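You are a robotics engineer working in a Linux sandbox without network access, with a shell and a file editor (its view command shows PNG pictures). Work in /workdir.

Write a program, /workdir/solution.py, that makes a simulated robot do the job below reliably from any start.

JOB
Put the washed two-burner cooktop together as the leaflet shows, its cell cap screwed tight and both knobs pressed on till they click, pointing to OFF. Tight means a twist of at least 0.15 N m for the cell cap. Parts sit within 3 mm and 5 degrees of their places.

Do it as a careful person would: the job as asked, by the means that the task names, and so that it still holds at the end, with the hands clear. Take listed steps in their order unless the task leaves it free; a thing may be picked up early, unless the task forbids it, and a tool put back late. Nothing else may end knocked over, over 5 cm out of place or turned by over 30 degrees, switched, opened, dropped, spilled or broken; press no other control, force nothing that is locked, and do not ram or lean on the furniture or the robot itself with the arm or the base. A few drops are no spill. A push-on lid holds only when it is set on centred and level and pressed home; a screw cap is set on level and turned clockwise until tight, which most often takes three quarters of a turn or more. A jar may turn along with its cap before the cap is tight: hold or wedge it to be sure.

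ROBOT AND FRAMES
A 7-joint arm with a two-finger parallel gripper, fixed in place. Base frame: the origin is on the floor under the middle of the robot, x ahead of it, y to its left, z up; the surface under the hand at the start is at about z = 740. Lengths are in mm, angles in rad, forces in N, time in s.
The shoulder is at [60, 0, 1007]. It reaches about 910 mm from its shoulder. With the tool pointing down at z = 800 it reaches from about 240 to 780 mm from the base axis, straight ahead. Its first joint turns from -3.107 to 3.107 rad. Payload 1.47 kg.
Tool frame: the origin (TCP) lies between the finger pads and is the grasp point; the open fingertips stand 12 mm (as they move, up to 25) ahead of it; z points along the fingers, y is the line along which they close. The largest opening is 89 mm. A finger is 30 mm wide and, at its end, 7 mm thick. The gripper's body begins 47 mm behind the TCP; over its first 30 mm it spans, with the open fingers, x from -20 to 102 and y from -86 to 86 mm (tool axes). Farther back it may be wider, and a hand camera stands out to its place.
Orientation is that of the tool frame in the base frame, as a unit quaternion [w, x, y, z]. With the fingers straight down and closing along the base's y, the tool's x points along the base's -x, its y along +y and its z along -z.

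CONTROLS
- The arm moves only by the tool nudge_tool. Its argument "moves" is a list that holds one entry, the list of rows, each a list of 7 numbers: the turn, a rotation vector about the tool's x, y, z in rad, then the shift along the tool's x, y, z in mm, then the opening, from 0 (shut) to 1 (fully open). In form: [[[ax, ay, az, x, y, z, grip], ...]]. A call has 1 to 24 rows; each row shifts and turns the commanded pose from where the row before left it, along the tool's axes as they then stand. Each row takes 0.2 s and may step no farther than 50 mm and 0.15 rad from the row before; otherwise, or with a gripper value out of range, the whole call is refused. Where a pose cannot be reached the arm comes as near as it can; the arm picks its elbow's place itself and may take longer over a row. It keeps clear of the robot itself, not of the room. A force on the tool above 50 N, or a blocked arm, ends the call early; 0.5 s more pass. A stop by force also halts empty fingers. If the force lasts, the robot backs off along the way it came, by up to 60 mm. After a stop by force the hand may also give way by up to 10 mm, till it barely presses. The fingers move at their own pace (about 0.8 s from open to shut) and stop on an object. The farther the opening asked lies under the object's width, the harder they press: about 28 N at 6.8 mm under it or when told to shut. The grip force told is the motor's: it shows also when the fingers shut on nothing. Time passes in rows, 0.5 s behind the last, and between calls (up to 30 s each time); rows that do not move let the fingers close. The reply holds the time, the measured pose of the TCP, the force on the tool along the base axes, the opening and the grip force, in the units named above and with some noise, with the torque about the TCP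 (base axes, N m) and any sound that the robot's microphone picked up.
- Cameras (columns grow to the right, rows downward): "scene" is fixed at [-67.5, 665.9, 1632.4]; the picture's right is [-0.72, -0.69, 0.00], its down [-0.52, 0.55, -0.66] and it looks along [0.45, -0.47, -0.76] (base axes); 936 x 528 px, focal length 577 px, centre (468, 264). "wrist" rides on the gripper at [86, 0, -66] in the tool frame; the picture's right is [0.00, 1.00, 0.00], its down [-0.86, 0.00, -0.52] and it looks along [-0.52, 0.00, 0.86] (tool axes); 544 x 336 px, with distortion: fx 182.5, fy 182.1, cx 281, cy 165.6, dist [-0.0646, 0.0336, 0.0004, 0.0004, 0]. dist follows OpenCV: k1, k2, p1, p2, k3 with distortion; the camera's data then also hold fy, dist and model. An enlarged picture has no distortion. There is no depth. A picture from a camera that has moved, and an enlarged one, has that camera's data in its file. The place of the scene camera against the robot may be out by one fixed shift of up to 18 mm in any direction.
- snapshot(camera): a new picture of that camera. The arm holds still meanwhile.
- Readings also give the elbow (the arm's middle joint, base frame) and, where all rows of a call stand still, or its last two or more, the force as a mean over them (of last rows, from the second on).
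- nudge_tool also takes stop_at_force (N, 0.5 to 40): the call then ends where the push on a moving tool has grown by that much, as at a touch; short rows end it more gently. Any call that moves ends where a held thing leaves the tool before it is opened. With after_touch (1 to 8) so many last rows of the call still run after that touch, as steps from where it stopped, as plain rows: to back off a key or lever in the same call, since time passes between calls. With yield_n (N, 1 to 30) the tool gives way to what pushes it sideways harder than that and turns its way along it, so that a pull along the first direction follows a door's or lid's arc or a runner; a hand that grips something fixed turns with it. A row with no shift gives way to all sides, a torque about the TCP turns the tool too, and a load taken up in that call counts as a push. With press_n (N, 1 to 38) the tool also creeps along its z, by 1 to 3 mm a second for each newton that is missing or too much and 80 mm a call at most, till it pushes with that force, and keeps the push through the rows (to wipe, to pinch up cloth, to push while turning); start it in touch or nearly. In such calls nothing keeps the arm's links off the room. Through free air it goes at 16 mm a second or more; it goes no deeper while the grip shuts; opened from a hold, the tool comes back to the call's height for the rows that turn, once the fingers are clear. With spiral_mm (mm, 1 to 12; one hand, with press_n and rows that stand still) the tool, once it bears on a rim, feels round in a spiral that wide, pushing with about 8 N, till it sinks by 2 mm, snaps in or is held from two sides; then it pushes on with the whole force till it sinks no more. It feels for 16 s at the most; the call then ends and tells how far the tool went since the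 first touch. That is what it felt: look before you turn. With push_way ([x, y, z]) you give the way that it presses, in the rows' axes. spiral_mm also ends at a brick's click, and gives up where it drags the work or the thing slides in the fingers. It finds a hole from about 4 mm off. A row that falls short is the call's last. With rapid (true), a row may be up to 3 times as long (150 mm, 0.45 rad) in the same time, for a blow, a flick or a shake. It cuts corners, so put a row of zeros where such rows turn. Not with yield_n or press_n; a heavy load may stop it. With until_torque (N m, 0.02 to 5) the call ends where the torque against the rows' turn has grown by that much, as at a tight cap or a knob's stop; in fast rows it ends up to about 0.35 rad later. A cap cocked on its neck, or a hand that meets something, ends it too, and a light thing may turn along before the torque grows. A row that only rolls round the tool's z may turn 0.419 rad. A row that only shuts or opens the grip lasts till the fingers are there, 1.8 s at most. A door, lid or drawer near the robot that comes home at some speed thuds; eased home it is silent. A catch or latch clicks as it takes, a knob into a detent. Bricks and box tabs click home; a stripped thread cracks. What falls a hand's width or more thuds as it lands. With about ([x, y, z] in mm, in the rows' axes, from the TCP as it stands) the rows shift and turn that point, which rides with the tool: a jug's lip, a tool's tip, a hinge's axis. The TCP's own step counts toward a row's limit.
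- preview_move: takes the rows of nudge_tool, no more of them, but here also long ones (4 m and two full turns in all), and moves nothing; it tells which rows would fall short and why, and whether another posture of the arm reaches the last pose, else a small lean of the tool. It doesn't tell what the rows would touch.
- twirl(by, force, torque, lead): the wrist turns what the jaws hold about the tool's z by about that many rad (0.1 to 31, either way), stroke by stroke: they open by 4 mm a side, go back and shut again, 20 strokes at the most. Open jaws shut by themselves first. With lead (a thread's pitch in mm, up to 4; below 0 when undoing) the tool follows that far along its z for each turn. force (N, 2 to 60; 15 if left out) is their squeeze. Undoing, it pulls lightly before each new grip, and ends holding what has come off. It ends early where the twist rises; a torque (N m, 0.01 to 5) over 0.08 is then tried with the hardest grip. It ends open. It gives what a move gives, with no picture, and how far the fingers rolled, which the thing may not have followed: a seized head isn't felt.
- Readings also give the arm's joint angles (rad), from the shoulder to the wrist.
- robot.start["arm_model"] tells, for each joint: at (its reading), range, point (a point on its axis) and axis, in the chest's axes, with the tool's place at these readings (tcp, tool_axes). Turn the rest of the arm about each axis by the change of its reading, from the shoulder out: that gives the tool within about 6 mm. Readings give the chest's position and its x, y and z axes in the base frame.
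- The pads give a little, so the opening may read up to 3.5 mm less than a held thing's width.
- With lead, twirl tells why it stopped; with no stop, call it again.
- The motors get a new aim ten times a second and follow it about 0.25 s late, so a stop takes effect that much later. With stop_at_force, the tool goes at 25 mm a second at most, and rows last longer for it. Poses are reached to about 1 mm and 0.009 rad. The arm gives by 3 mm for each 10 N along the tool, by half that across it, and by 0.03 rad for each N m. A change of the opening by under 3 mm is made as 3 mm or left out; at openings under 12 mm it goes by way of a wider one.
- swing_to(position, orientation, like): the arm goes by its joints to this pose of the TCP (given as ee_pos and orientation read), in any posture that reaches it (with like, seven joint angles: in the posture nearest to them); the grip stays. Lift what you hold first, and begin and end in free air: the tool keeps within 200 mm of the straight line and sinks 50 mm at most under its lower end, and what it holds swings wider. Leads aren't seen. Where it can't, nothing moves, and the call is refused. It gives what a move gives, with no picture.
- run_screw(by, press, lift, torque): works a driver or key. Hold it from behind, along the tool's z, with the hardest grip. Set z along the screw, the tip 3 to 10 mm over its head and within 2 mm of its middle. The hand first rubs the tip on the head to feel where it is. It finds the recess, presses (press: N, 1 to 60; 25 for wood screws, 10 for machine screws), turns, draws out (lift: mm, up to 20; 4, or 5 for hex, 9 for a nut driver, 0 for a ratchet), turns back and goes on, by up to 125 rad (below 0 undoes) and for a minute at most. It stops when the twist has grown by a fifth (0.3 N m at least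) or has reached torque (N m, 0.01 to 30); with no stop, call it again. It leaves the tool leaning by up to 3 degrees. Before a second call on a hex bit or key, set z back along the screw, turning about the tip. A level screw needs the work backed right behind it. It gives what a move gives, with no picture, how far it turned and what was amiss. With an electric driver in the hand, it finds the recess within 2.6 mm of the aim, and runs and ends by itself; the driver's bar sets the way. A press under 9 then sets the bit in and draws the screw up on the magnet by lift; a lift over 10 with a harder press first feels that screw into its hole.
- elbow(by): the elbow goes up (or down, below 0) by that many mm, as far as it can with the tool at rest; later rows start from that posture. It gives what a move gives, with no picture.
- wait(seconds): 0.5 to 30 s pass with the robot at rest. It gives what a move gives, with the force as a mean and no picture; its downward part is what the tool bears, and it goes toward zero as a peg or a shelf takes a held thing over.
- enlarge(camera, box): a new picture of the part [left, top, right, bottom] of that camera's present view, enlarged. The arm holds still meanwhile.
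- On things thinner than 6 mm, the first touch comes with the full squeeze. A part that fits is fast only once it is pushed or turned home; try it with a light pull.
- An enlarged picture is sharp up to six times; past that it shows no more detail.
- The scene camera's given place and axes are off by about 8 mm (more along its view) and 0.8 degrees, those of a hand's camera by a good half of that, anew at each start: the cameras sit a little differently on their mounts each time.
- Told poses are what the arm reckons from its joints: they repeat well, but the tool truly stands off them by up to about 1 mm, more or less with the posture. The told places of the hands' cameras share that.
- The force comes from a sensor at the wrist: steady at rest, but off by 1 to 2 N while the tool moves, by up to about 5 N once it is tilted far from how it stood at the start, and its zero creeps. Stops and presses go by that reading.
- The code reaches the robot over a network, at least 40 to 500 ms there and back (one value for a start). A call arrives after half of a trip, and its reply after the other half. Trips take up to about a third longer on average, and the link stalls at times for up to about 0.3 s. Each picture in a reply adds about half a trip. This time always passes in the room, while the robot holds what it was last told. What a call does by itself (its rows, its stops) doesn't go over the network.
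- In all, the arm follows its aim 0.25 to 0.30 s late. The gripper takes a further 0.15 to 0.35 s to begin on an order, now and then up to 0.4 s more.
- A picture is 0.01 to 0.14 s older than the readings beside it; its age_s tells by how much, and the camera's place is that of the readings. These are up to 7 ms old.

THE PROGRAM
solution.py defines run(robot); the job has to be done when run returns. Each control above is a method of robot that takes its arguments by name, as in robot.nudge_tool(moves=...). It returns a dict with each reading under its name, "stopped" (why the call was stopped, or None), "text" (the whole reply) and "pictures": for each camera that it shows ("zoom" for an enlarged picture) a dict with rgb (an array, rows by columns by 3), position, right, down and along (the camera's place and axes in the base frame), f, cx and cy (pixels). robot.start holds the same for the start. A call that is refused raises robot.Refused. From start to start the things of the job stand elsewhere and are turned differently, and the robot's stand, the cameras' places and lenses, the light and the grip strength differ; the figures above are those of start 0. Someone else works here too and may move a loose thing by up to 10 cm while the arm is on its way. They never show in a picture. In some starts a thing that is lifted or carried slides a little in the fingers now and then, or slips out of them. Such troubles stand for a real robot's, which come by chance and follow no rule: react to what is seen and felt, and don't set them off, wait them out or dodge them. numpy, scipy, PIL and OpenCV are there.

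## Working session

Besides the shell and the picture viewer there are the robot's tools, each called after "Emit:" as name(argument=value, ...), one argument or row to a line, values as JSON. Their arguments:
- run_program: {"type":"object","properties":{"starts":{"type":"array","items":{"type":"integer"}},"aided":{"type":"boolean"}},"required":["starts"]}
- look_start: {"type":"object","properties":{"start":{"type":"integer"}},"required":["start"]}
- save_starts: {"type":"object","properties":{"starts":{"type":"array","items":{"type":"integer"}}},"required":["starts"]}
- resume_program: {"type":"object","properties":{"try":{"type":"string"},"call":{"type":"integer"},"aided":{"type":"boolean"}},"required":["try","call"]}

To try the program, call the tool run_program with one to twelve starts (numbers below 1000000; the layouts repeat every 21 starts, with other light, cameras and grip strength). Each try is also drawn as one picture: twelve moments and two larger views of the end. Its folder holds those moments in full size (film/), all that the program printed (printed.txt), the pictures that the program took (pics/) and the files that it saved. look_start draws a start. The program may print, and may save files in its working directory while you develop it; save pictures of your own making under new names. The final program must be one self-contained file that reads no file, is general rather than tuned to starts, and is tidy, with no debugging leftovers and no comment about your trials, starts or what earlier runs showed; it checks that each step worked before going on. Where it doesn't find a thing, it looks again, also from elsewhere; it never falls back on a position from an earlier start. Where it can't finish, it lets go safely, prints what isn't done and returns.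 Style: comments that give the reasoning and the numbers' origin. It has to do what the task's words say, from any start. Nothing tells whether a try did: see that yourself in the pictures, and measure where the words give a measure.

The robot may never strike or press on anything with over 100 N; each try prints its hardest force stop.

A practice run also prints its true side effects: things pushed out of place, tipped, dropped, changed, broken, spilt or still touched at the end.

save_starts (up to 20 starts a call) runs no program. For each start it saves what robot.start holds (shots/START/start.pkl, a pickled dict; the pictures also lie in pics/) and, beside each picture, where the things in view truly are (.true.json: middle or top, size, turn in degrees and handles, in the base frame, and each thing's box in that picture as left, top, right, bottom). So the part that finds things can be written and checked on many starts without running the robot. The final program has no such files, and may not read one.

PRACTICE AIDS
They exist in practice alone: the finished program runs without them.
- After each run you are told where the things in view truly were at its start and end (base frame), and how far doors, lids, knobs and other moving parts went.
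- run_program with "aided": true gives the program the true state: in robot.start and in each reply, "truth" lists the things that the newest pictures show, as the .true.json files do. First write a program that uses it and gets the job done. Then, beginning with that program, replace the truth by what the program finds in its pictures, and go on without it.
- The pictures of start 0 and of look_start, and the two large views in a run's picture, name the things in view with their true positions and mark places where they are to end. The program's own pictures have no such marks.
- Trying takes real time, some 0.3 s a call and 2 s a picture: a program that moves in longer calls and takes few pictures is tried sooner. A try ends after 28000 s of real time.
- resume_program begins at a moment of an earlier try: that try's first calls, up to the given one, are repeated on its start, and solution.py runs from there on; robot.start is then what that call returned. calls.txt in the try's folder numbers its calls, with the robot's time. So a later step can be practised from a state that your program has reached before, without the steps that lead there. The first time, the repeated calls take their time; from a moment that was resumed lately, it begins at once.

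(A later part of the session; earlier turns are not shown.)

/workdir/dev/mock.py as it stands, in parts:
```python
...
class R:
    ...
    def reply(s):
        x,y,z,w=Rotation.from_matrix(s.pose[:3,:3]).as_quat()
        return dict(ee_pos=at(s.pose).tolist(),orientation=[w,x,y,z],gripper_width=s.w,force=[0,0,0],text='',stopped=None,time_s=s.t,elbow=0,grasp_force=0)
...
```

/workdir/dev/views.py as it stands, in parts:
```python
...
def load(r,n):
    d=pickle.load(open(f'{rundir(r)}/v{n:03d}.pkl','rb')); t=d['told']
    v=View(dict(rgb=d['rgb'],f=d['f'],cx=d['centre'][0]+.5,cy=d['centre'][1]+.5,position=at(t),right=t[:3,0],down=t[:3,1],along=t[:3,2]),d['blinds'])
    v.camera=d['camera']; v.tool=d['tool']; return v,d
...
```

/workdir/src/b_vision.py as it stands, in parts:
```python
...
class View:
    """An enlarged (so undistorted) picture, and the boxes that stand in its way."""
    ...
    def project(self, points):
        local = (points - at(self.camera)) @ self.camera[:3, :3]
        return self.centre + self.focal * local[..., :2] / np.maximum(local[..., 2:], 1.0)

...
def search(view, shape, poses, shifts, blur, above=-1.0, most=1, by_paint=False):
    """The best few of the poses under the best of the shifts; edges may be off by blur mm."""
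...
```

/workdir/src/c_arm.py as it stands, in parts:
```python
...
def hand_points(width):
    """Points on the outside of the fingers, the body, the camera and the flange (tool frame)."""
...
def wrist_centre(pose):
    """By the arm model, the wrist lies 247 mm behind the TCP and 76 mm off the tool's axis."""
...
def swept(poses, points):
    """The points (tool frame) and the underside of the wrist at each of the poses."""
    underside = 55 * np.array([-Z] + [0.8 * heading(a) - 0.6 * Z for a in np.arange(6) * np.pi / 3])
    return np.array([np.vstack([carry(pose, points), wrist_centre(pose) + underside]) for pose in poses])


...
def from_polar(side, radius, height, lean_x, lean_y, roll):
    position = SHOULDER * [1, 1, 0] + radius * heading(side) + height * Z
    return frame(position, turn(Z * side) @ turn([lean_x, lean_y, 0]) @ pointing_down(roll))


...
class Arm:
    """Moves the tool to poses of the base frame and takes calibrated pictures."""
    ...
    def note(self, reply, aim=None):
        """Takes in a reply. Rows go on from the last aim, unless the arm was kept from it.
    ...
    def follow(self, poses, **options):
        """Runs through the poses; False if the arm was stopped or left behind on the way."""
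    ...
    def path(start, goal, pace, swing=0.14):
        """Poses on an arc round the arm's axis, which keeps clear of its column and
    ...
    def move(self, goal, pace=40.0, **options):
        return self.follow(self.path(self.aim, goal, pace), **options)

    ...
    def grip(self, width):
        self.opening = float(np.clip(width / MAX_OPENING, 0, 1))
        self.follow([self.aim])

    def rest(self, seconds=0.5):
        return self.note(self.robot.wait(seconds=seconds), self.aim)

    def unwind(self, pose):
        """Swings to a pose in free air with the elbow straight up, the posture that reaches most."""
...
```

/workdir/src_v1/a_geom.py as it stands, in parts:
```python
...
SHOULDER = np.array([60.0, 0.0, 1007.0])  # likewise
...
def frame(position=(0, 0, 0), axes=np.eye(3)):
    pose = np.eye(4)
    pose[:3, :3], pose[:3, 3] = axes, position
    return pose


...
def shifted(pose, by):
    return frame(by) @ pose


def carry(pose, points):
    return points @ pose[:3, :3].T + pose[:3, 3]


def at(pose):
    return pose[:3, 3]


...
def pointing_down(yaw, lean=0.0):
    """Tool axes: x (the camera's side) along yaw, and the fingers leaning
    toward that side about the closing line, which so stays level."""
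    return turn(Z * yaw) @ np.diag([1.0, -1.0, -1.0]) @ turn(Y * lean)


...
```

```bash
cd /workdir; awk '$2>1054 && $2<1070' runs/018_start17/calls.txt; grep calibration runs/018_start17/log.txt | cut -c1-200; grep survey runs/018_start17/log.txt | cut -c1-900; cp solution.py /tmp/sol_018.py; cat > solution.py <<'E'
import numpy as np
from PIL import Image
def run(robot):
    s=robot.start
    print(s['text'])
    r=robot.snapshot(camera='scene'); Image.fromarray(r['pictures']['scene']['rgb']).save('a.png')
    r=robot.enlarge(camera='scene',box=[250,80,650,305]); Image.fromarray(r['pictures']['zoom']['rgb']).save('b.png')
E
```

```text
476 1055.2 s wait
477 1055.5 s enlarge
478 1056.9 s preview_move
479 1061.1 s nudge_tool
480 1062.4 s wait
481 1062.8 s enlarge
482 1065.4 s nudge_tool
483 1067.3 s nudge_tool
484 1068.8 s nudge_tool
54s calibration [ 2.02  1.12 -2.58  0.63 -0.65  0.28] [515.58 -99.21 814.91] 0.17 11 0.22 0.83 [0.19 1.1  0.84] [ 86.5    0.06 -66.24]
106s survey [('pot stand', array([360.3, 370.4])), ('drip ring', array([ 642.2, -558.1])), ('pot stand', array([ 354.9, -533.8])), ('drip ring', array([669.5, 307.2])), ('large cup', array([ 241.3, -117.5])), ('large ring', array([263.5,  71.3])), ('small cup', array([328.5, 221. ])), ('small ring', array([ 280.3, -265.8])), ('large cover', array([ 233.2, -370.2])), ('cap', array([ 362.6, -713.7])), ('knob', array([564.6, 490.3])), ('small cover', array([275.2, -40.9])), ('knob', array([ 267.6, -709.2])), ('cell', array([323.9, 504.2]))]
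```

Emit:
resume_program(
  try="018_start17",
  call=483,
)

```text
start 17: the program ran to its end; ended at 1070 s after 2 calls; force stops 0; side effects: hob body is still touched; hob cell is still touched; picture: runs/019_start17/film.png
truly, at the start (base frame, mm): drip ring middle [670.0, 306.0, 748.0], turned 132.0 degrees; large burner cup middle [241.0, -117.0, 756.0], turned 92.0 degrees; large flame ring middle [263.0, 72.0, 748.0], turned -124.0 degrees; large flame cover middle [233.0, -369.0, 747.0], turned -100.0 degrees; pot stand middle [360.0, 370.0, 773.0], turned 95.0 degrees; drip ring middle [640.0, -559.0, 748.0], turned -136.0 degrees; small burner cup middle [328.0, 221.0, 756.0], turned -67.0 degrees; small flame ring middle [280.0, -265.0, 748.0], turned 41.0 degrees; small flame cover middle [274.0, -40.0, 747.0], turned 119.0 degrees; pot stand middle [354.0, -533.0, 773.0], turned -41.0 degrees; igniter cell middle [324.0, 504.0, 765.0], turned -126.0 degrees; control knob middle [564.0, 490.0, 753.0], turned -110.0 degrees; control knob middle [265.0, -709.0, 753.0], turned 99.0 degrees; cell cap middle [361.0, -713.0, 751.0], turned 52.0 degrees
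truly, at the end (base frame, mm): drip ring middle [670.0, 306.0, 748.0], turned 132.0 degrees; large burner cup middle [241.0, -103.0, 760.0], turned 100.0 degrees; large flame ring middle [280.0, 73.0, 748.0], turned -119.0 degrees; large flame cover middle [203.0, -419.0, 747.0], turned -112.0 degrees; pot stand middle [360.0, 370.0, 773.0], turned 95.0 degrees; drip ring middle [640.0, -559.0, 748.0], turned -136.0 degrees; small burner cup middle [335.0, 196.0, 757.0], turned -36.0 degrees; pot stand middle [354.0, -536.0, 773.0], turned -40.0 degrees; igniter cell middle [508.0, 348.0, 772.0], turned -58.0 degrees; control knob middle [564.0, 490.0, 753.0], turned -110.0 degrees; control knob middle [265.0, -709.0, 753.0], turned 99.0 degrees; cell cap middle [361.0, -713.0, 751.0], turned 52.0 degrees; two-burner cooktop middle [515.0, -115.0, 786.0], turned -90.0 degrees
time_s: 1068.5
ee_pos: [524.9, 328.6, 784.0]
orientation: [-0.433, 0.36, 0.802, 0.199]
force: [-0.6, 0.1, -0.8]
wrist_torque: [0.02, -0.07, -0.05]
gripper_width: 25.5
grasp_force: 25.8
joint angles: [2.611, -1.747, -1.618, 1.428, -0.744, 1.37, -1.536]
elbow: [335.1, -100.0, 953.0]
joints allow a turn about the tool's z of: [5.236, -1.571]
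the forearm leant on something, up to 59 N
chest position: [-0.0, -0.0, 1007.0]
chest axes: [[1.0, 0.0, 0.0001], [0.0, 1.0, 0.0], [-0.0001, 0.0, 1.0]]
hardest press of base, trunk or arm so far: 59 N
stops so far: 2
stopped in row 5: the arm was blocked (forearm on something outside); the commanded pose is now the measured one
```

```bash
cd /workdir; python3 - <<'E'
import glob,re
rows=[]
for f in glob.glob('runs/01[5678]_*/log.txt'):
    L=open(f).read().split('\n'); last=''
    for l in L:
        if ' chosen ' in l: last=l
        m=re.search(r' (shut|scan) .*\[([-\d.]+), ([-\d.]+), ([-\d.]+)\]',l)
        if m: rows.append((float(m[4]),f.split('/')[1],m[1],m[2],m[3],re.sub(' +',' ',last if m[1]=='shut' else l)[:110]))
rows.sort()
for r in rows[:30]: print(r)
import numpy as np
print(len(rows),np.percentile([r[0] for r in rows],[1,5,10,25,50]))
E
grep -h "forearm leant\|hardest press" runs/01*/printed.txt | head
```

```text
(946.9, '018_start9', 'shut', '-120.0', '-229.9', '465s chosen large ring [ 0.89 240.31 766.72 0.76 -0.72 0.82] False 98.33 1')
(954.1, '018_start18', 'shut', '-174.9', '-174.0', '981s chosen large cover [ -1. 311.91 765.73 0.98 0.39 1.95] False 100.82 2')
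(974.0, '018_start9', 'scan', '12.1', '-292.0', '592s scan - [260.1 47.14 811.65] 0 0.75 [12.1, -292.0, 974.0] [v64]')
(976.2, '018_start9', 'scan', '135.0', '-286.0', '508s scan - [259.82 151.76 788.9 ] 0 0.75 [135.0, -286.0, 976.2] [v54]')
(1009.9, '018_start17', 'scan', '173.2', '275.0', '183s scan - [ 231.56 -249.85 810.42] 0 0.75 [173.2, 275.0, 1009.9] [v15]')
(1017.8, '018_start18', 'scan', '117.9', '292.0', '927s scan - [ 269.14 -224.62 812.95] 0 0.75 [117.9, 292.0, 1017.8] [v90]')
(1029.1, '018_start5', 'shut', '303.9', '-169.9', '351s chosen drip ring [ -0.68 833.75 769.38 -0. -0.6 0. ] True 6.60 1')
(1034.0, '017_start17', 'shut', '291.8', '-185.1', '459s chosen drip ring [ -0.76 808.54 769.35 -0. -0.42 0. ] True 4.62 1')
(1037.9, '018_start11', 'shut', '328.9', '-123.0', '428s chosen drip ring [ -0.45 795.75 769.43 0.2 -0.37 0.5 ] True 4.82 1')
(1039.9, '018_start3', 'shut', '219.9', '249.0', '91s chosen cell [ 1. 845.13 797. 0. -0.66 -0. ] True 7.26 1')
(1041.2, '017_start9', 'shut', '291.9', '183.1', '282s chosen drip ring [ 0.69 797.23 768.6 0. -0.36 0. ] True 3.96 1')
(1042.9, '018_start0', 'scan', '157.0', '279.1', '756s scan - [ 403.47 -163.8 838.93] -1.40 0.60 [157.0, 279.1, 1042.9] [v63]')
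(1043.8, '017_start6', 'shut', '303.2', '-168.1', '357s chosen drip ring [ -0.66 806.12 769.42 -0. -0.42 -0. ] True 4.62 1')
(1044.9, '017_start17', 'shut', '217.1', '-250.0', '221s chosen cap [ -1.17 780.01 770.14 -0. -0.3 -0. ] True 3.30 1')
(1046.2, '018_start5', 'shut', '205.9', '-256.0', '174s chosen cap [ -1.16 792.38 770.18 0. -0.36 -0. ] True 3.96 1')
(1047.0, '018_start17', 'scan', '46.0', '-294.9', '894s scan - [275.85 207.43 812.2 ] 0 0.75 [46.0, -294.9, 1047.0] [v83]')
(1047.0, '018_start19', 'shut', '318.7', '-140.8', '674s chosen drip ring [ -0.57 773.06 768.26 0. -0.24 0. ] True 2.64 1')
(1049.8, '017_start19', 'shut', '317.0', '-143.9', '354s chosen drip ring [ -0.57 772.91 768.4 0. -0.24 0. ] True 2.64 1')
(1050.1, '017_start16', 'shut', '225.9', '-243.9', '1377s chosen knob [ -0.72 706.8 776.16 0. -0. 0.97] True 0.39 1')
(1051.8, '017_start9', 'scan', '7.9', '-290.1', '3233s scan - [ 330. 0. 1007.] 0 1.00 [7.9, -290.1, 1051.8] [v208]')
(1051.9, '017_start4', 'shut', '320.0', '138.9', '349s chosen drip ring [ 0.54 803.3 769.26 0. -0.42 0. ] True 4.62 1')
(1052.8, '018_start8', 'shut', '315.1', '147.0', '414s chosen drip ring [ 0.59 812.16 769.62 -0. -0.48 0. ] True 5.28 1')
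(1053.2, '017_start8', 'shut', '240.0', '231.9', '861s chosen knob [ 0.93 788.33 778.64 -0.16 -0.32 -0.46] False 23.78 1')
(1054.0, '017_start9', 'shut', '323.0', '-131.0', '330s chosen drip ring [ -0.51 757.72 767.08 0. -0.18 -0. ] True 1.98 1')
(1054.8, '017_start8', 'shut', '307.0', '159.2', '303s chosen drip ring [ 0.59 812.32 769.48 -0. -0.48 -0. ] True 5.28 1')
(1055.0, '017_start16', 'shut', '293.1', '179.0', '319s chosen drip ring [ 0.67 793.46 769.62 0. -0.36 0. ] True 3.96 1')
(1055.1, '017_start18', 'shut', '170.9', '-271.9', '785s chosen knob [ -0.88 695.88 775.39 0. -0. -0.68] True 0.27 1')
(1055.2, '018_start8', 'shut', '223.9', '244.0', '1171s chosen knob [ 0.93 788.35 778.78 -0.15 -0.33 -0.44] False 23.78 1')
(1055.9, '018_start11', 'shut', '112.0', '-289.0', '1278s chosen knob [ -1.04 686.14 775.65 0. -0. 1.89] True 0.76 1')
(1056.0, '017_start16', 'shut', '151.9', '279.1', '1279s chosen knob [ 1.12 805.18 779.84 -0.27 -0.47 -0.53] False 25.61 1')
889 [1039.66 1063.86 1093.   1144.   1264.  ]
the forearm leant on something, up to 59 N
hardest press of base, trunk or arm so far: 59 N
```

```bash
cd /workdir; cat > /tmp/t.py <<'E'

def run(robot):
    np.set_printoptions(precision=2, suppress=True, linewidth=200)
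    robot.start.setdefault("pictures", {})
    robot.start["pictures"] = robot.snapshot(camera="wrist")["pictures"]
    arm = Arm(robot); arm.opening = 0.0
    def top():
        w = wrist_centre(arm.pose) - SHOULDER; d = np.linalg.norm(w)
        along = (297.7**2 - 351.2**2 + d*d) / (2*d)
        return SHOULDER[2] + along*w[2]/d + np.sqrt(max(297.7**2 - along**2, 0) * (1 - (w[2]/d)**2))
    def show(t): print(t, arm.reply["time_s"], at(arm.pose), arm.reply["elbow"], round(top()), arm.reply["joint angles"], str(arm.reply["stopped"])[:80], arm.force)
    show("start")
    arm.move(shifted(arm.aim, 60 * Z)); show("up")
    arm.note(robot.elbow(by=400), arm.aim); show("elbow"); print(arm.reply["text"])
    arm.note(robot.elbow(by=400), arm.aim); show("elbow"); print(arm.reply["text"][-300:])
    arm.move(shifted(arm.aim, -55 * Z), 5, stop_at_force=5); show("down")
    arm.move(shifted(arm.aim, 100 * Z)); show("up")
    for side, lx, ly, roll in ((0.6, 0, 0, 0), (0.6, -1, 0, -1.6), (-0.8, 0, 0, 2), (-0.8, 1, 0, 1.6), (-0.8, 0, -1, 0), (0.8, 0, 0, -2), (0.8, 0, 0.7, 0)):
        poses = arm.path(arm.aim, from_polar(side, 500, 1000, lx, ly, roll), 40)
        while poses:
            arm.follow(poses[:8]); poses = poses[8:]; show("   part")
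        if top() - arm.reply["elbow"][2] > 40:
            arm.note(robot.elbow(by=400), arm.aim); show("elbow")
E
cat src/a_geom.py src/b_vision.py src/c_arm.py /tmp/t.py > solution.py
```

```text
(no output)
```

Emit:
resume_program(
  try="018_start17",
  call=483,
)

```text
start 17: the program ran to its end; ended at 1127 s after 28 calls; force stops 0; side effects: hob cell is still touched; picture: runs/020_start17/film.png
truly, at the start (base frame, mm): drip ring middle [670.0, 306.0, 748.0], turned 132.0 degrees; large burner cup middle [241.0, -117.0, 756.0], turned 92.0 degrees; large flame ring middle [263.0, 72.0, 748.0], turned -124.0 degrees; large flame cover middle [233.0, -369.0, 747.0], turned -100.0 degrees; pot stand middle [360.0, 370.0, 773.0], turned 95.0 degrees; drip ring middle [640.0, -559.0, 748.0], turned -136.0 degrees; small burner cup middle [328.0, 221.0, 756.0], turned -67.0 degrees; small flame ring middle [280.0, -265.0, 748.0], turned 41.0 degrees; small flame cover middle [274.0, -40.0, 747.0], turned 119.0 degrees; pot stand middle [354.0, -533.0, 773.0], turned -41.0 degrees; igniter cell middle [324.0, 504.0, 765.0], turned -126.0 degrees; control knob middle [564.0, 490.0, 753.0], turned -110.0 degrees; control knob middle [265.0, -709.0, 753.0], turned 99.0 degrees; cell cap middle [361.0, -713.0, 751.0], turned 52.0 degrees
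truly, at the end (base frame, mm): drip ring middle [670.0, 306.0, 748.0], turned 132.0 degrees; large burner cup middle [241.0, -103.0, 760.0], turned 100.0 degrees; large flame ring middle [280.0, 73.0, 748.0], turned -119.0 degrees; large flame cover middle [203.0, -419.0, 747.0], turned -112.0 degrees; pot stand middle [360.0, 370.0, 773.0], turned 95.0 degrees; drip ring middle [640.0, -559.0, 748.0], turned -136.0 degrees; small burner cup middle [335.0, 196.0, 757.0], turned -36.0 degrees; small flame ring middle [237.0, -244.0, 748.0], turned 97.0 degrees; small flame cover middle [294.0, -339.0, 747.0], turned -93.0 degrees; pot stand middle [354.0, -536.0, 773.0], turned -40.0 degrees; igniter cell middle [398.0, 347.0, 973.0], turned 68.0 degrees; control knob middle [564.0, 490.0, 753.0], turned -110.0 degrees; control knob middle [265.0, -709.0, 753.0], turned 99.0 degrees; cell cap middle [361.0, -713.0, 751.0], turned 52.0 degrees
[-0.6 -0.1 -1.2]
   part 1089.6 [ 473.   280.3 1000.5] [307.1, 32.0, 1169.9] 1277 [3.058, -0.991, -1.51, 1.726, -1.524, 2.278, 2.29] None [-0.1 -0.4 -1. ]
elbow 1090.8 [ 473.3  280.6 1001.2] [285.0, 34.0, 1199.0] 1277 [3.058, -0.846, -1.623, 1.726, -1.405, 2.143, 2.274] None [-0.6 -0.2 -1.3]
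   part 1093.3 [564.4  80.6 990.2] [285.8, -96.0, 1176.0] 1278 [2.525, -0.969, -1.497, 1.658, -1.354, 2.089, 1.122] None [-0.6 -0.2 -1.2]
   part 1095.8 [ 527.6 -173.4 1000.4] [177.9, -246.1, 1126.0] 1293 [1.84, -1.22, -1.197, 1.731, -1.358, 2.091, -0.047] None [-0.9  0.3 -1.6]
   part 1098.2 [ 407.1 -358.5 1001.2] [43.9, -292.0, 1062.1] 1295 [1.365, -1.478, -1.012, 1.724, -1.374, 2.112, -1.168] None [-0.5  0.1 -1.1]
elbow 1100.7 [ 407.3 -358.5 1000.7] [94.0, -74.1, 1293.2] 1295 [1.456, -0.131, -2.206, 1.847, -0.113, 1.222, -1.913] None [-0.6  0.3 -1.1]
   part 1103.2 [ 408.3 -358.4 1001.4] [48.9, -143.2, 1268.0] 1277 [1.203, -0.377, -2.224, 1.81, 0.56, 1.363, -2.063] None [-0.7  0.2 -0.8]
   part 1104.5 [ 408.1 -359.2 1000. ] [43.0, -158.1, 1259.2] 1269 [1.203, -0.433, -2.255, 1.806, 0.639, 1.401, -2.073] None [-0.8  0.1 -0.9]
   part 1107.0 [ 408.2 -358.5  999.6] [119.1, 35.9, 1296.9] 1305 [1.187, 0.297, -2.232, 2.299, 1.122, 0.89, -1.646] None [-0.5  0.5 -1.1]
   part 1109.2 [ 406.9 -358.7  999.3] [150.1, 123.0, 1263.0] 1305 [1.257, 0.586, -1.988, 2.489, 2.054, 0.316, -1.623] None [-0.4 -0.2 -1.4]
elbow 1110.8 [ 408.1 -358.3  999.5] [92.2, 47.0, 1299.0] 1305 [1.672, 0.274, -2.358, 2.375, 2.395, 0.04, -2.189] None [-0.4 -0.2 -1.3]
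   part 1114.0 [ 541.6 -132.3 1000. ] [64.0, 102.1, 1287.0] 1303 [1.96, 0.424, -2.204, 2.463, 0.871, 0.363, 0.024] None [-0.7 -0.5 -1.2]
   part 1116.4 [531.4 168.  999.9] [45.0, 160.9, 1257.1] 1304 [1.977, 0.602, -1.854, 2.112, 0.754, 1.03, 0.895] None [-0.6 -0.3 -0.9]
   part 1118.7 [408.6 359.2 999.9] [16.1, 191.9, 1230.0] 1295 [2.065, 0.719, -1.651, 1.803, 0.726, 1.449, 1.48] None [-0.5  0.  -1.2]
elbow 1121.0 [ 409.3  358.9 1000.5] [106.1, 61.9, 1294.0] 1295 [1.216, 0.091, -0.436, 1.847, 0.045, 1.213, 1.969] None [-0.7  0.  -1.1]
   part 1123.5 [ 409.8  358.5 1000.1] [148.9, 124.9, 1262.0] 1263 [1.066, 0.374, -0.339, 1.45, 0.099, 1.644, 1.051] None [-0.5 -0.1 -1.8]
   part 1125.9 [ 408.4  358.7 1000.3] [226.0, 180.9, 1174.8] 1175 [0.855, 0.794, -0.124, 0.812, 0.066, 2.196, 0.087] None [-0.4 -0.2 -1.3]
   part 1127.2 [409.1 358.9 999.8] [239.1, 190.2, 1150.9] 1150 [0.834, 0.89, -0.093, 0.654, 0.052, 2.297, -0.031] None [-0.4  0.  -1.5]
```

```bash
cd /workdir; head -50 runs/020_start17/printed.txt | cut -c1-220
```

```text
start 1068.5 [524.9 328.6 784. ] [335.1, -100.0, 953.0] 1137 [2.611, -1.747, -1.618, 1.428, -0.744, 1.37, -1.536] stopped in row 5: the arm was blocked (forearm on something outside); the comman [-0.6  0.1 -0.8]
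up 1070.3 [525.  328.1 843. ] [336.8, -105.0, 978.0] 1168 [2.601, -1.674, -1.555, 1.457, -0.691, 1.407, -1.468] None [-0.6  0.  -1.2]
elbow 1072.4 [526.  328.2 843.5] [318.1, -9.1, 1155.1] 1168 [2.986, -0.904, -2.508, 1.473, 0.445, 1.307, -2.14] None [-0.8  0.1 -0.8]
time_s: 1072.4
ee_pos: [526.0, 328.2, 843.5]
orientation: [-0.432, 0.36, 0.802, 0.2]
force: [-0.8, 0.1, -0.8]
wrist_torque: [0.02, -0.09, -0.08]
gripper_width: 25.5
grasp_force: 25.9
joint angles: [2.986, -0.904, -2.508, 1.473, 0.445, 1.307, -2.14]
elbow: [318.1, -9.1, 1155.1]
out of reach, approached as far as the arm can: row 1
chest position: [0.1, -0.0, 1007.0]
chest axes: [[1.0, 0.0, 0.0], [0.0, 1.0, 0.0], [0.0, 0.0, 1.0]]
hardest press of base, trunk or arm so far: 59 N
stops so far: 2
elbow 1073.6 [525.2 328.6 843. ] [315.1, 4.0, 1160.9] 1168 [3.051, -0.874, -2.604, 1.468, 0.52, 1.333, -2.182] None [-0.6  0.  -1.2]
: [3.051, -0.874, -2.604, 1.468, 0.52, 1.333, -2.182]
elbow: [315.1, 4.0, 1160.9]
out of reach, approached as far as the arm can: row 1
chest position: [0.1, -0.0, 1007.0]
chest axes: [[1.0, 0.0, 0.0], [0.0, 1.0, 0.0], [0.0, 0.0, 1.0]]
hardest press of base, trunk or arm so far: 59 N
stops so far: 2
down 1077.1 [526.1 328.9 788. ] [338.9, -40.0, 1102.1] 1138 [2.859, -1.126, -2.299, 1.463, 0.173, 1.196, -2.049] None [-0.7  0.3 -0.9]
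up 1079.0 [525.8 328.4 889.2] [318.1, -47.0, 1148.1] 1187 [2.798, -0.965, -2.208, 1.478, 0.227, 1.306, -1.95] None [-0.7  0.  -1.1]
   part 1081.5 [501.7 306.4 940.6] [239.8, -24.0, 1242.8] 1263 [2.768, -0.539, -2.183, 1.719, 0.093, 1.196, -1.012] None [-0.7  0.1 -1.3]
   part 1084.0 [474.2 282.8 997.5] [152.1, 6.8, 1290.1] 1294 [2.667, -0.197, -1.993, 1.845, -0.171, 1.218, 0.094] None [-0.5  0.  -1.2]
   part 1085.0 [ 473.3  282.5 1000.7] [149.0, 9.0, 1291.0] 1295 [2.677, -0.187, -1.997, 1.841, -0.183, 1.229, 0.141] None [-0.4  0.  -1.3]
   part 1087.5 [ 473.5  282.8 1000.7] [186.1, 19.1, 1276.1] 1290 [2.894, -0.354, -1.906, 1.791, -0.796, 1.501, 1.372] None [-0.6 -0.1 -1.2]
   part 1089.6 [ 473.   280.3 1000.5] [307.1, 32.0, 1169.9] 1277 [3.058, -0.991, -1.51, 1.726, -1.524, 2.278, 2.29] None [-0.1 -0.4 -1. ]
elbow 1090.8 [ 473.3  280.6 1001.2] [285.0, 34.0, 1199.0] 1277 [3.058, -0.846, -1.623, 1.726, -1.405, 2.143, 2.274] None [-0.6 -0.2 -1.3]
   part 1093.3 [564.4  80.6 990.2] [285.8, -96.0, 1176.0] 1278 [2.525, -0.969, -1.497, 1.658, -1.354, 2.089, 1.122] None [-0.6 -0.2 -1.2]
   part 1095.8 [ 527.6 -173.4 1000.4] [177.9, -246.1, 1126.0] 1293 [1.84, -1.22, -1.197, 1.731, -1.358, 2.091, -0.047] None [-0.9  0.3 -1.6]
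   part 1098.2 [ 407.1 -358.5 1001.2] [43.9, -292.0, 1062.1] 1295 [1.365, -1.478, -1.012, 1.724, -1.374, 2.112, -1.168] None [-0.5  0.1 -1.1]
elbow 1100.7 [ 407.3 -358.5 1000.7] [94.0, -74.1, 1293.2] 1295 [1.456, -0.131, -2.206, 1.847, -0.113, 1.222, -1.913] None [-0.6  0.3 -1.1]
   part 1103.2 [ 408.3 -358.4 1001.4] [48.9, -143.2, 1268.0] 1277 [1.203, -0.377, -2.224, 1.81, 0.56, 1.363, -2.063] None [-0.7  0.2 -0.8]
   part 1104.5 [ 408.1 -359.2 1000. ] [43.0, -158.1, 1259.2] 1269 [1.203, -0.433, -2.255, 1.806, 0.639, 1.401, -2.073] None [-0.8  0.1 -0.9]
   part 1107.0 [ 408.2 -358.5  999.6] [119.1, 35.9, 1296.9] 1305 [1.187, 0.297, -2.232, 2.299, 1.122, 0.89, -1.646] None [-0.5  0.5 -1.1]
   part 1109.2 [ 406.9 -358.7  999.3] [150.1, 123.0, 1263.0] 1305 [1.257, 0.586, -1.988, 2.489, 2.054, 0.316, -1.623] None [-0.4 -0.2 -1.4]
elbow 1110.8 [ 408.1 -358.3  999.5] [92.2, 47.0, 1299.0] 1305 [1.672, 0.274, -2.358, 2.375, 2.395, 0.04, -2.189] None [-0.4 -0.2 -1.3]
   part 1114.0 [ 541.6 -132.3 1000. ] [64.0, 102.1, 1287.0] 1303 [1.96, 0.424, -2.204, 2.463, 0.871, 0.363, 0.024] None [-0.7 -0.5 -1.2]
   part 1116.4 [531.4 168.  999.9] [45.0, 160.9, 1257.1] 1304 [1.977, 0.602, -1.854, 2.112, 0.754, 1.03, 0.895] None [-0.6 -0.3 -0.9]
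   part 1118.7 [408.6 359.2 999.9] [16.1, 191.9, 1230.0] 1295 [2.065, 0.719, -1.651, 1.803, 0.726, 1.449, 1.48] None [-0.5  0.  -1.2]
elbow 1121.0 [ 409.3  358.9 1000.5] [106.1, 61.9, 1294.0] 1295 [1.216, 0.091, -0.436, 1.847, 0.045, 1.213, 1.969] None [-0.7  0.  -1.1]
   part 1123.5 [ 409.8  358.5 1000.1] [148.9, 124.9, 1262.0] 1263 [1.066, 0.374, -0.339, 1.45, 0.099, 1.644, 1.051] None [-0.5 -0.1 -1.8]
   part 1125.9 [ 408.4  358.7 1000.3] [226.0, 180.9, 1174.8] 1175 [0.855, 0.794, -0.124, 0.812, 0.066, 2.196, 0.087] None [-0.4 -0.2 -1.3]
   part 1127.2 [409.1 358.9 999.8] [239.1, 190.2, 1150.9] 1150 [0.834, 0.89, -0.093, 0.654, 0.052, 2.297, -0.031] None [-0.4  0.  -1.5]
```

```bash
cd /workdir; for f in runs/01[5678]*/log.txt; do grep -H -B6 -A2 "\(pot stand\|cap\|cell\) was held up.*force on" $f | sed 's/runs.//; s/.log.txt//; s/(stopped in row \([0-9]*\).*)/row \1/; s/  */ /g' | cut -c1-150; done
```

```text
017_start17-967s chosen pot stand [ -1.02 560.19 814.07 -0.14 -0.27 -0.48] True 4.69 10
017_start17-979s measure pot stand [ 355.36 -532.66 739.51] 0.07 [ 0.22 0.71 -0.59] 0.65 [v71]
017_start17-985s measure pot stand [ 355.24 -532.52 739.51] 0.07 [-0.12 0.14 0. ] 0.62 [v72]
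017_start17-989s shut 4.80 24.70 [-0.5 0.1 -0.6] [314.1, -12.1, 1160.9]
017_start17-991s chosen pot stand [ -0.45 480.31 888.29 -0.1 -0.28 -0.33] True 4.57 1
017_start17-991s convey 0 30 127.39
017_start17:993s TROUBLE the pot stand was held up or lost on its way row 4 [ 355.1 -473.2 828.7] 5.10
017_start17-998s in hand pot stand [-14.2 -0.15 17.69] [-0. -0.09 0. ] 0.65 4.80 [v73]
017_start17-998s chosen pot stand [ -1.15 537.23 829.85 -0.04 -0.38 -0.11] True 10.55 1
018_start10-1007s chosen pot stand [ -1.05 581.82 810.92 0. -0. -0.42] True 0.17 1
018_start10-1015s measure pot stand [ 342.99 -444.34 739.43] 0.10 [-0.3 0.74 -0.87] 0.76 [v89]
018_start10-1020s measure pot stand [ 343.16 -444.09 739.72] 0.10 [0.18 0.26 0.29] 0.74 [v90]
018_start10-1023s shut 4.80 26.60 [-0.3 -0.4 -0.3] [184.0, -157.9, 1227.1]
018_start10-1025s chosen pot stand [ -0.36 548.47 886.57 -0. 0. -0.42] True 0.20 1
018_start10-1025s convey 0 35 130.11
018_start10:1034s TROUBLE the pot stand was held up or lost on its way row 16 [ 460.6 -409.1 905.7] 4.80
018_start10-1038s in hand pot stand [13.66 0.13 12.96] [-0.01 0.21 -0. ] 0.65 4.80 [v91]
018_start10-1038s chosen pot stand [ -1. 591.58 812.54 -0.01 0.21 0.05] True 7.15 1
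018_start2-1239s chosen pot stand [ 0.78 619.48 817.29 -0.17 0.06 0.55] True 3.57 1
018_start2-1266s measure pot stand [484.6 345.9 779.12] 1.31 [0.02 0.02 0.49] 0.58 [v97]
018_start2-1270s measure pot stand [484.52 345.5 778.8 ] 1.31 [-0.08 -0.39 -0.32] 0.51 [v98]
018_start2-1272s shut 4.80 27.30 [-0.3 -0.6 -0.7] [128.9, 255.0, 1145.0]
018_start2-1274s chosen pot stand [ -0.36 552.14 889.23 -0.12 -0.27 -0.42] True 3.16 1
018_start2-1274s convey -0.15 57 142.88
018_start2:1282s TROUBLE the pot stand was held up or lost on its way row 15 [515.3 327.9 921.4] 4.80
018_start2-1286s in hand pot stand [23.23 -0.89 37.37] [0.01 0.45 0. ] 0.60 4.80 [v99]
018_start2-1286s chosen pot stand [ 0.69 652.75 818.64 0.09 0.12 -0.69] True 18.08 1
018_start8-183s chosen cap [ -1.28 667.93 766.81 0. -0. 0. ] True 0.00 1
018_start8-192s measure cap [ 251.19 -639.42 740.16] 0.00 [0.44 0.69 0. ] 0.80 [v15]
018_start8-197s measure cap [ 251.21 -639.38 740.68] 0.00 [0.02 0.04 0.52] 0.82 [v16]
018_start8-201s shut 42.00 27.90 [0.5 0.4 4.7] [206.3, -232.1, 1124.0]
018_start8-203s chosen cap [ -0. 550.43 846.78 0. -0.01 -0.08] True 5.09 1
018_start8-203s convey 0 67 93.46
018_start8:206s TROUBLE the cap was held up or lost on its way row 6 [ 284. -622.5 780.4] 42.00
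018_start8-210s in hand cap [-0.62 0.03 0.28] [ 0. -0.01 -0. ] 0.72 42.00 [v17]
018_start8-210s chosen cap [ -1.28 668.08 766.37 -0.01 -0.02 -0.62] True 8.88 1
--
018_start8-229s chosen cap [ -1.28 667.93 766.81 0. -0. 0.5 ] True 0.20 1
018_start8-234s measure cap [ 250.29 -640.77 740.16] -0.63 [-0.47 -0.66 0. ] 0.82 [v19]
018_start8-239s measure cap [ 250.34 -640.75 740.32] -0.63 [0.05 0.02 0.16] 0.82 [v20]
018_start8-241s shut 41.50 28.00 [-0.3 0.4 0. ] [136.9, -254.0, 1142.0]
018_start8-243s chosen cap [ -0. 550.24 847.54 -0. 0. 0.45] True 5.20 1
018_start8-243s convey 0 68 93.59
018_start8:247s TROUBLE the cap was held up or lost on its way row 8 [ 306.8 -612.8 784.1] 41.50
018_start8-251s in hand cap [-0.23 0.03 0.41] [ 0. -0. -0.] 0.77 41.50 [v21]
018_start8-251s chosen cap [ -1.28 667.83 767.24 0. -0. 1.13] True 9.52 1
018_start9-309s measure cell [502.53 544.8 752.12] -0.13 [ 0.11 -0.15 0.66] 0.80 [v31]
018_start9-314s measure cell [502.33 545.58 751.86] -0.12 [-0.2 0.78 -0.25] 0.67 [v32]
018_start9-317s shut 26.00 27.80 [-0.3 0.4 0.8] [180.1, 201.9, 1189.0]
018_start9-320s in hand cell [-0.11 0.61 -0.82] [ 0. -0.02 -0. ] 0.64 26.00 [v33]
018_start9-320s chosen cell [ 0.83 634.39 773.49 -0.99 -0.26 -1.33] False 20.33 1
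018_start9-320s convey 0 35 65.82
018_start9:331s TROUBLE the cell was held up or lost on its way row 11 [491.7 466.7 803.9] 26.00
018_start9-335s in hand cell [ 0.04 -0.04 0.15] [ 0. 0. -0.] 0.67 26.00 [v34]
018_start9-335s chosen cell [ 0.83 634.33 773.57 -0.98 -0.26 -1.33] False 18.87 1
018_start9-335s convey 0 8 0.00
018_start9:339s TROUBLE the cell was held up or lost on its way row 8 [490.7 466.4 804.8] 26.00
018_start9-343s in hand cell [ 0.01 -0.02 0.07] [-0. 0. 0.] 0.69 26.00 [v35]
018_start9-343s chosen cell [ 0.87 695.36 773.62 0.93 -0.41 1.14] False 24.49 1
```

```bash
cd /workdir; awk '$2>202 && $2<208' runs/018_start8/calls.txt; awk '$2>330 && $2<340' runs/018_start9/calls.txt;  grep -h survey runs/018_start8/log.txt runs/018_start9/log.txt | sed 's/array//g; s/  */ /g'| cut -c1-700; grep -h calib runs/018_start9/log.txt | cut -c1-100; cat > solution.py <<'E'
import numpy as np
from PIL import Image
def run(robot):
    s=robot.start
    print(s['text'])
    r=robot.snapshot(camera='scene'); Image.fromarray(r['pictures']['scene']['rgb']).save('a.png')
    r=robot.snapshot(camera='wrist'); Image.fromarray(r['pictures']['wrist']['rgb']).save('b.png')
E
```

```text
90 202.6 s nudge_tool
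91 202.8 s preview_move
92 205.8 s nudge_tool
93 206.9 s wait
167 330.8 s nudge_tool
168 331.9 s wait
169 333.5 s nudge_tool
170 334.7 s wait
171 334.8 s enlarge
172 335.9 s preview_move
173 339.0 s nudge_tool
95s survey [('pot stand', ([378.4, 439.6])), ('pot stand', ([ 351.8, -456.5])), ('drip ring', ([ 598., -535.])), ('drip ring', ([735.4, 449.5])), ('large ring', ([224.1, 157.1])), ('large cup', ([305.4, -19.9])), ('small ring', ([ 281.3, -127.8])), ('small cup', ([290.9, 73.6])), ('large cover', ([ 306.8, -270.8])), ('cap', ([ 250.8, -640.1])), ('small cover', ([313.9, 234.6])), ('knob', ([525.5, 632.5])), ('knob', ([ 409.9, -622.9])), ('cell', ([209.5, 598.8]))]
92s survey [('pot stand', ([ 357.7, -348.7])), ('pot stand', ([328.3, 587.6])), ('drip ring', ([ 715.8, -370. ])), ('drip ring', ([672.7, 504.1])), ('large cup', ([297.5, 24.7])), ('large ring', ([214.6, 128.6])), ('small cup', ([302., 150.])), ('small ring', ([237.6, -80.2])), ('large cover', ([ 248.1, -160. ])), ('knob', ([ 479.3, -516.6])), ('cap', ([ 395.9, -540.2])), ('cell', ([502.5, 459.5])), ('knob', ([269.2, 732.5])), ('small cover', ([225.2, 294.4]))]
47s calibration [-2.37 -6.07  0.15  0.58 -0.38 -0.06] [514.98 100.18 814.84] 0.10 11 0.14 1.39 [-0.4
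```

Emit:
resume_program(
  try="018_start8",
  call=92,
)

```text
start 8: the program ran to its end; ended at 206 s after 2 calls; force stops 0; side effects: hob cell cap is still touched; picture: runs/021_start8/film.png
truly, at the start (base frame, mm): drip ring middle [734.0, 449.0, 748.0], turned -147.0 degrees; large burner cup middle [305.0, -20.0, 756.0], turned 66.0 degrees; large flame ring middle [224.0, 157.0, 748.0], turned 175.0 degrees; large flame cover middle [306.0, -271.0, 747.0], turned -88.0 degrees; pot stand middle [377.0, 439.0, 773.0], turned -46.0 degrees; drip ring middle [597.0, -534.0, 748.0], turned -122.0 degrees; small burner cup middle [290.0, 74.0, 756.0], turned -110.0 degrees; small flame ring middle [281.0, -127.0, 748.0], turned 39.0 degrees; small flame cover middle [313.0, 235.0, 747.0], turned -49.0 degrees; pot stand middle [351.0, -456.0, 773.0], turned 148.0 degrees; igniter cell middle [209.0, 598.0, 765.0], turned 57.0 degrees; control knob middle [524.0, 633.0, 753.0], turned 28.0 degrees; control knob middle [410.0, -622.0, 753.0], turned 57.0 degrees; cell cap middle [251.0, -639.0, 751.0], turned -27.0 degrees; two-burner cooktop middle [515.0, -15.0, 786.0], turned -90.0 degrees
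truly, at the end (base frame, mm): drip ring middle [734.0, 449.0, 748.0], turned -147.0 degrees; large burner cup middle [305.0, -20.0, 756.0], turned 66.0 degrees; large flame ring middle [224.0, 157.0, 748.0], turned 175.0 degrees; pot stand middle [377.0, 439.0, 773.0], turned -46.0 degrees; drip ring middle [597.0, -534.0, 748.0], turned -122.0 degrees; small burner cup middle [290.0, 74.0, 756.0], turned -110.0 degrees; small flame ring middle [281.0, -127.0, 748.0], turned 39.0 degrees; small flame cover middle [313.0, 235.0, 747.0], turned -49.0 degrees; pot stand middle [297.0, -519.0, 773.0], turned 155.0 degrees; igniter cell middle [610.0, 0.0, 806.0], turned -18.0 degrees; control knob middle [524.0, 633.0, 753.0], turned 28.0 degrees; control knob middle [410.0, -622.0, 753.0], turned 57.0 degrees; cell cap middle [283.0, -622.0, 765.0], turned -24.0 degrees
time_s: 205.8
ee_pos: [283.9, -622.5, 780.3]
orientation: [-0.001, 0.817, -0.576, -0.001]
force: [0.0, 0.2, 0.0]
wrist_torque: [-0.01, -0.04, 0.0]
gripper_width: 42.0
grasp_force: 27.4
joint angles: [-0.845, 0.977, -0.597, 1.26, 0.559, 1.072, -0.272]
elbow: [214.9, -219.3, 1135.1]
joints allow a turn about the tool's z of: [3.491, -3.316]
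chest position: [-0.1, -0.0, 1006.9]
chest axes: [[1.0, 0.0, 0.0], [0.0, 1.0, 0.0], [0.0, 0.0, 1.0]]
stopped in row 6: the force on the tool changed by as much as was asked; the commanded pose now lies on the row's line, as far along as the tool got
```

Emit:
resume_program(
  try="018_start9",
  call=167,
)

```text
start 9: the program ran to its end; ended at 332 s after 2 calls; force stops 0; side effects: hob stand large is still touched; hob cell is still touched; picture: runs/022_start9/film.png
truly, at the start (base frame, mm): drip ring middle [673.0, 504.0, 748.0], turned -71.0 degrees; large burner cup middle [298.0, 25.0, 756.0], turned -62.0 degrees; large flame ring middle [215.0, 129.0, 748.0], turned 96.0 degrees; large flame cover middle [248.0, -159.0, 747.0], turned -100.0 degrees; pot stand middle [329.0, 588.0, 773.0], turned 6.0 degrees; drip ring middle [716.0, -370.0, 748.0], turned -72.0 degrees; small burner cup middle [302.0, 151.0, 756.0], turned -134.0 degrees; small flame ring middle [238.0, -80.0, 748.0], turned 71.0 degrees; small flame cover middle [225.0, 295.0, 747.0], turned -134.0 degrees; pot stand middle [358.0, -348.0, 773.0], turned -152.0 degrees; igniter cell middle [503.0, 460.0, 765.0], turned -7.0 degrees; control knob middle [269.0, 733.0, 753.0], turned -77.0 degrees; control knob middle [479.0, -516.0, 753.0], turned 172.0 degrees; cell cap middle [395.0, -539.0, 751.0], turned -58.0 degrees; two-burner cooktop middle [515.0, 85.0, 786.0], turned -90.0 degrees
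truly, at the end (base frame, mm): drip ring middle [673.0, 504.0, 748.0], turned -71.0 degrees; large burner cup middle [298.0, 25.0, 756.0], turned -62.0 degrees; large flame ring middle [215.0, 129.0, 748.0], turned 96.0 degrees; large flame cover middle [248.0, -159.0, 747.0], turned -100.0 degrees; pot stand middle [328.0, 588.0, 773.0], turned 6.0 degrees; drip ring middle [716.0, -370.0, 748.0], turned -72.0 degrees; small burner cup middle [243.0, 431.0, 756.0], turned -51.0 degrees; small flame ring middle [310.0, -64.0, 748.0], turned 76.0 degrees; small flame cover middle [225.0, 295.0, 747.0], turned -134.0 degrees; pot stand middle [358.0, -348.0, 773.0], turned -152.0 degrees; igniter cell middle [506.0, 459.0, 797.0], turned -153.0 degrees; control knob middle [479.0, -516.0, 753.0], turned 172.0 degrees; cell cap middle [395.0, -539.0, 751.0], turned -58.0 degrees; two-burner cooktop middle [515.0, 85.0, 786.0], turned -90.0 degrees
time_s: 330.8
ee_pos: [491.5, 466.8, 804.0]
orientation: [0.106, 0.85, -0.215, 0.47]
force: [1.7, 0.7, 1.6]
wrist_torque: [0.08, 0.21, -0.17]
gripper_width: 26.0
grasp_force: 27.6
joint angles: [1.988, 1.662, -1.436, 1.539, 0.695, 0.942, 1.332]
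elbow: [-11.1, 286.9, 972.9]
joints allow a turn about the tool's z of: [1.92, -5.236]
chest position: [-0.2, -0.2, 1006.9]
chest axes: [[1.0, 0.0, 0.0], [0.0, 1.0, 0.0001], [0.0, -0.0001, 1.0]]
stopped in row 11: the force on the tool changed by as much as was asked; the commanded pose now lies on the row's line, as far along as the tool got
```

```bash
cd /workdir; cat > solution.py <<'E'
import numpy as np, pickle
from PIL import Image
def run(robot):
    s=robot.start
    r=robot.snapshot(camera='scene'); p=r['pictures']['scene']
    P=np.array(s['ee_pos'])+[ -60,60,60]-np.array(p['position']); u=p['cx']+p['f']*(P@p['right'])/(P@p['along']); v=p['cy']+p['f']*(P@p['down'])/(P@p['along'])
    r=robot.enlarge(camera='scene',box=[int(u-170),int(v-110),int(u+170),int(v+110)]); Image.fromarray(r['pictures']['zoom']['rgb']).save('b.png')
    pickle.dump((r['pictures']['zoom'],{k:v for k,v in s.items() if k!='pictures'}),open('z.pkl','wb'))
E
```

```text
(no output)
```

Emit:
resume_program(
  try="018_start9",
  call=167,
)

```text
start 9: the program ran to its end; ended at 331 s after 2 calls; force stops 0; side effects: hob stand large is still touched; hob cell is still touched; picture: runs/023_start9/film.png
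truly, at the start (base frame, mm): drip ring middle [673.0, 504.0, 748.0], turned -71.0 degrees; large burner cup middle [298.0, 25.0, 756.0], turned -62.0 degrees; large flame ring middle [215.0, 129.0, 748.0], turned 96.0 degrees; large flame cover middle [248.0, -159.0, 747.0], turned -100.0 degrees; pot stand middle [329.0, 588.0, 773.0], turned 6.0 degrees; drip ring middle [716.0, -370.0, 748.0], turned -72.0 degrees; small burner cup middle [302.0, 151.0, 756.0], turned -134.0 degrees; small flame ring middle [238.0, -80.0, 748.0], turned 71.0 degrees; small flame cover middle [225.0, 295.0, 747.0], turned -134.0 degrees; pot stand middle [358.0, -348.0, 773.0], turned -152.0 degrees; igniter cell middle [503.0, 460.0, 765.0], turned -7.0 degrees; control knob middle [269.0, 733.0, 753.0], turned -77.0 degrees; control knob middle [479.0, -516.0, 753.0], turned 172.0 degrees; cell cap middle [395.0, -539.0, 751.0], turned -58.0 degrees; two-burner cooktop middle [515.0, 85.0, 786.0], turned -90.0 degrees
truly, at the end (base frame, mm): drip ring middle [673.0, 504.0, 748.0], turned -71.0 degrees; large burner cup middle [298.0, 25.0, 756.0], turned -62.0 degrees; large flame ring middle [215.0, 129.0, 748.0], turned 96.0 degrees; large flame cover middle [248.0, -159.0, 747.0], turned -100.0 degrees; pot stand middle [328.0, 588.0, 773.0], turned 6.0 degrees; drip ring middle [716.0, -370.0, 748.0], turned -72.0 degrees; small burner cup middle [243.0, 431.0, 756.0], turned -51.0 degrees; small flame ring middle [310.0, -64.0, 748.0], turned 76.0 degrees; small flame cover middle [225.0, 295.0, 747.0], turned -134.0 degrees; pot stand middle [358.0, -348.0, 773.0], turned -152.0 degrees; igniter cell middle [506.0, 459.0, 797.0], turned -153.0 degrees; control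 knob middle [479.0, -516.0, 753.0], turned 172.0 degrees; cell cap middle [395.0, -539.0, 751.0], turned -58.0 degrees; two-burner cooktop middle [515.0, 85.0, 786.0], turned -90.0 degrees
```

View /workdir/runs/023_start9/b.png

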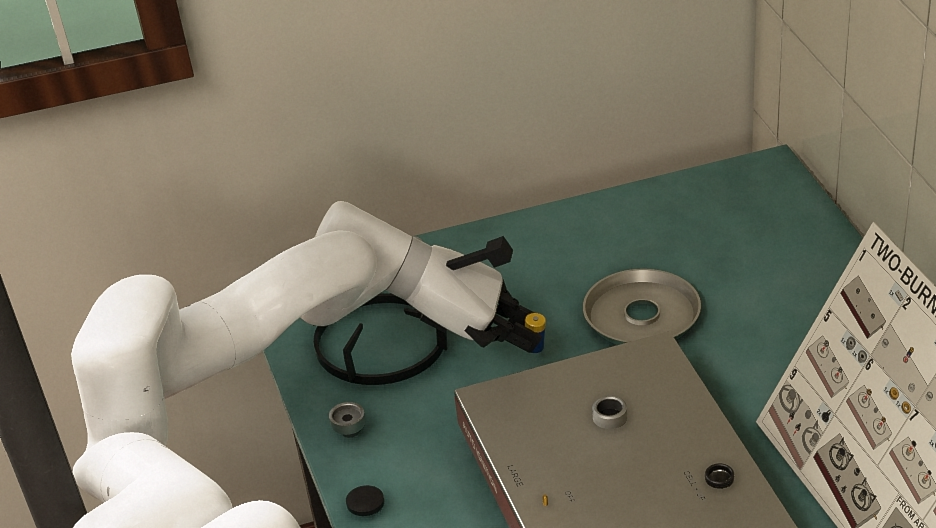

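```bash
cd /workdir; cat > solution.py <<'E'
import numpy as np, pickle
from PIL import Image
E
cat src/a_geom.py src/b_vision.py src/c_arm.py > solution.py; cat >> solution.py <<'E'
import pickle
def run(robot):
    arm = Arm(robot); out=[]
    p = robot.snapshot(camera='scene')['pictures']['scene']; eye=np.array(p['position'])
    goal = np.array([400, 0, 1000.]); d = goal-eye; side=np.arctan2(d[1],d[0]); 
    for yaw, lean, w in ((side+np.pi/2,0,88),(side,0,88),(side+np.pi/2,0,20),(side,0,20),(side,-0.7,20)):
        arm.opening=w/88.8
        arm.unwind(frame(goal, pointing_down(yaw, lean))); arm.grip(w); arm.rest()
        P=carry(arm.pose,-110*Z)-eye; u=p['cx']+p['f']*(P@p['right'])/(P@p['along']); v=p['cy']+p['f']*(P@p['down'])/(P@p['along'])
        r=robot.enlarge(camera='scene',box=[int(u-170),int(v-110),int(u+170),int(v+110)])
        out.append((r['pictures']['zoom'],arm.pose,arm.width))
    pickle.dump(out,open('z.pkl','wb'))
E
```

```text
(no output)
```

Emit:
run_program(
  starts=[0],
)

```text
start 0: the program crashed; ended at 7 s after 5 calls; force stops 0; side effects: none; picture: runs/024_start0/film.png
truly, at the start (base frame, mm): drip ring middle [729.0, 406.0, 748.0], turned -65.0 degrees; large burner cup middle [366.0, -81.0, 756.0], turned -90.0 degrees; large flame ring middle [313.0, 101.0, 748.0], turned 168.0 degrees; large flame cover middle [317.0, -269.0, 747.0], turned 58.0 degrees; pot stand middle [418.0, 418.0, 773.0], turned -59.0 degrees; drip ring middle [733.0, -421.0, 748.0], turned -4.0 degrees; small burner cup middle [297.0, -8.0, 756.0], turned -62.0 degrees; small flame ring middle [336.0, -155.0, 748.0], turned 164.0 degrees; small flame cover middle [352.0, 215.0, 747.0], turned 142.0 degrees; pot stand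 middle [380.0, -466.0, 773.0], turned 25.0 degrees; igniter cell middle [375.0, 610.0, 765.0], turned 107.0 degrees; control knob middle [515.0, 593.0, 753.0], turned 59.0 degrees; control knob middle [556.0, -434.0, 753.0], turned 34.0 degrees; cell cap middle [332.0, -645.0, 751.0], turned 59.0 degrees; two-burner cooktop middle [565.0, -15.0, 786.0], turned -90.0 degrees
truly, at the end (base frame, mm): drip ring middle [729.0, 406.0, 748.0], turned -65.0 degrees; large burner cup middle [366.0, -81.0, 756.0], turned -90.0 degrees; large flame ring middle [313.0, 101.0, 748.0], turned 168.0 degrees; large flame cover middle [317.0, -269.0, 747.0], turned 58.0 degrees; pot stand middle [418.0, 418.0, 773.0], turned -59.0 degrees; drip ring middle [733.0, -421.0, 748.0], turned -4.0 degrees; small burner cup middle [297.0, -8.0, 756.0], turned -62.0 degrees; small flame ring middle [336.0, -155.0, 748.0], turned 164.0 degrees; small flame cover middle [352.0, 215.0, 747.0], turned 142.0 degrees; pot stand middle [380.0, -466.0, 773.0], turned 25.0 degrees; igniter cell middle [375.0, 610.0, 765.0], turned 107.0 degrees; control knob middle [515.0, 593.0, 753.0], turned 59.0 degrees; control knob middle [556.0, -434.0, 753.0], turned 34.0 degrees; cell cap middle [332.0, -645.0, 751.0], turned 59.0 degrees; two-burner cooktop middle [565.0, -15.0, 786.0], turned -90.0 degrees
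Traceback (most recent call last):
  File "solution.py", line 852, in run
    r=robot.enlarge(camera='scene',box=[int(u-170),int(v-110),int(u+170),int(v+110)])
Refused: -12 is not a number from 0 to 528
```

```bash
cd /workdir; cat src/a_geom.py src/b_vision.py src/c_arm.py > /tmp/lib.py; cat > /tmp/ov.py <<'E'
import sys,pickle; sys.path.insert(0,'/tmp')
from lib import *
out=pickle.load(open('/workdir/runs/024_start0/z.pkl','rb')); ims=[]
for pic,pose,w in out:
    v=View(pic); im=np.ascontiguousarray(v.rgb)
    for p in v.project(swept([pose],hand_points(w))[0]): cv2.circle(im,tuple(map(int,p)),2,(255,0,0),-1)
    ims.append(im[:,230:730])
while len(ims)<6: ims.append(0*ims[0])
cv2.imwrite('/tmp/m.png',np.vstack([np.hstack(ims[:3]),np.hstack(ims[3:])])[...,::-1])
E
python3 /tmp/ov.py
```

```text
Traceback (most recent call last):
  File "/tmp/ov.py", line 3, in <module>
    out=pickle.load(open('/workdir/runs/024_start0/z.pkl','rb')); ims=[]
                    ~~~~^^^^^^^^^^^^^^^^^^^^^^^^^^^^^^^^^^^^^^^
FileNotFoundError: [Errno 2] No such file or directory: '/workdir/runs/024_start0/z.pkl'
```

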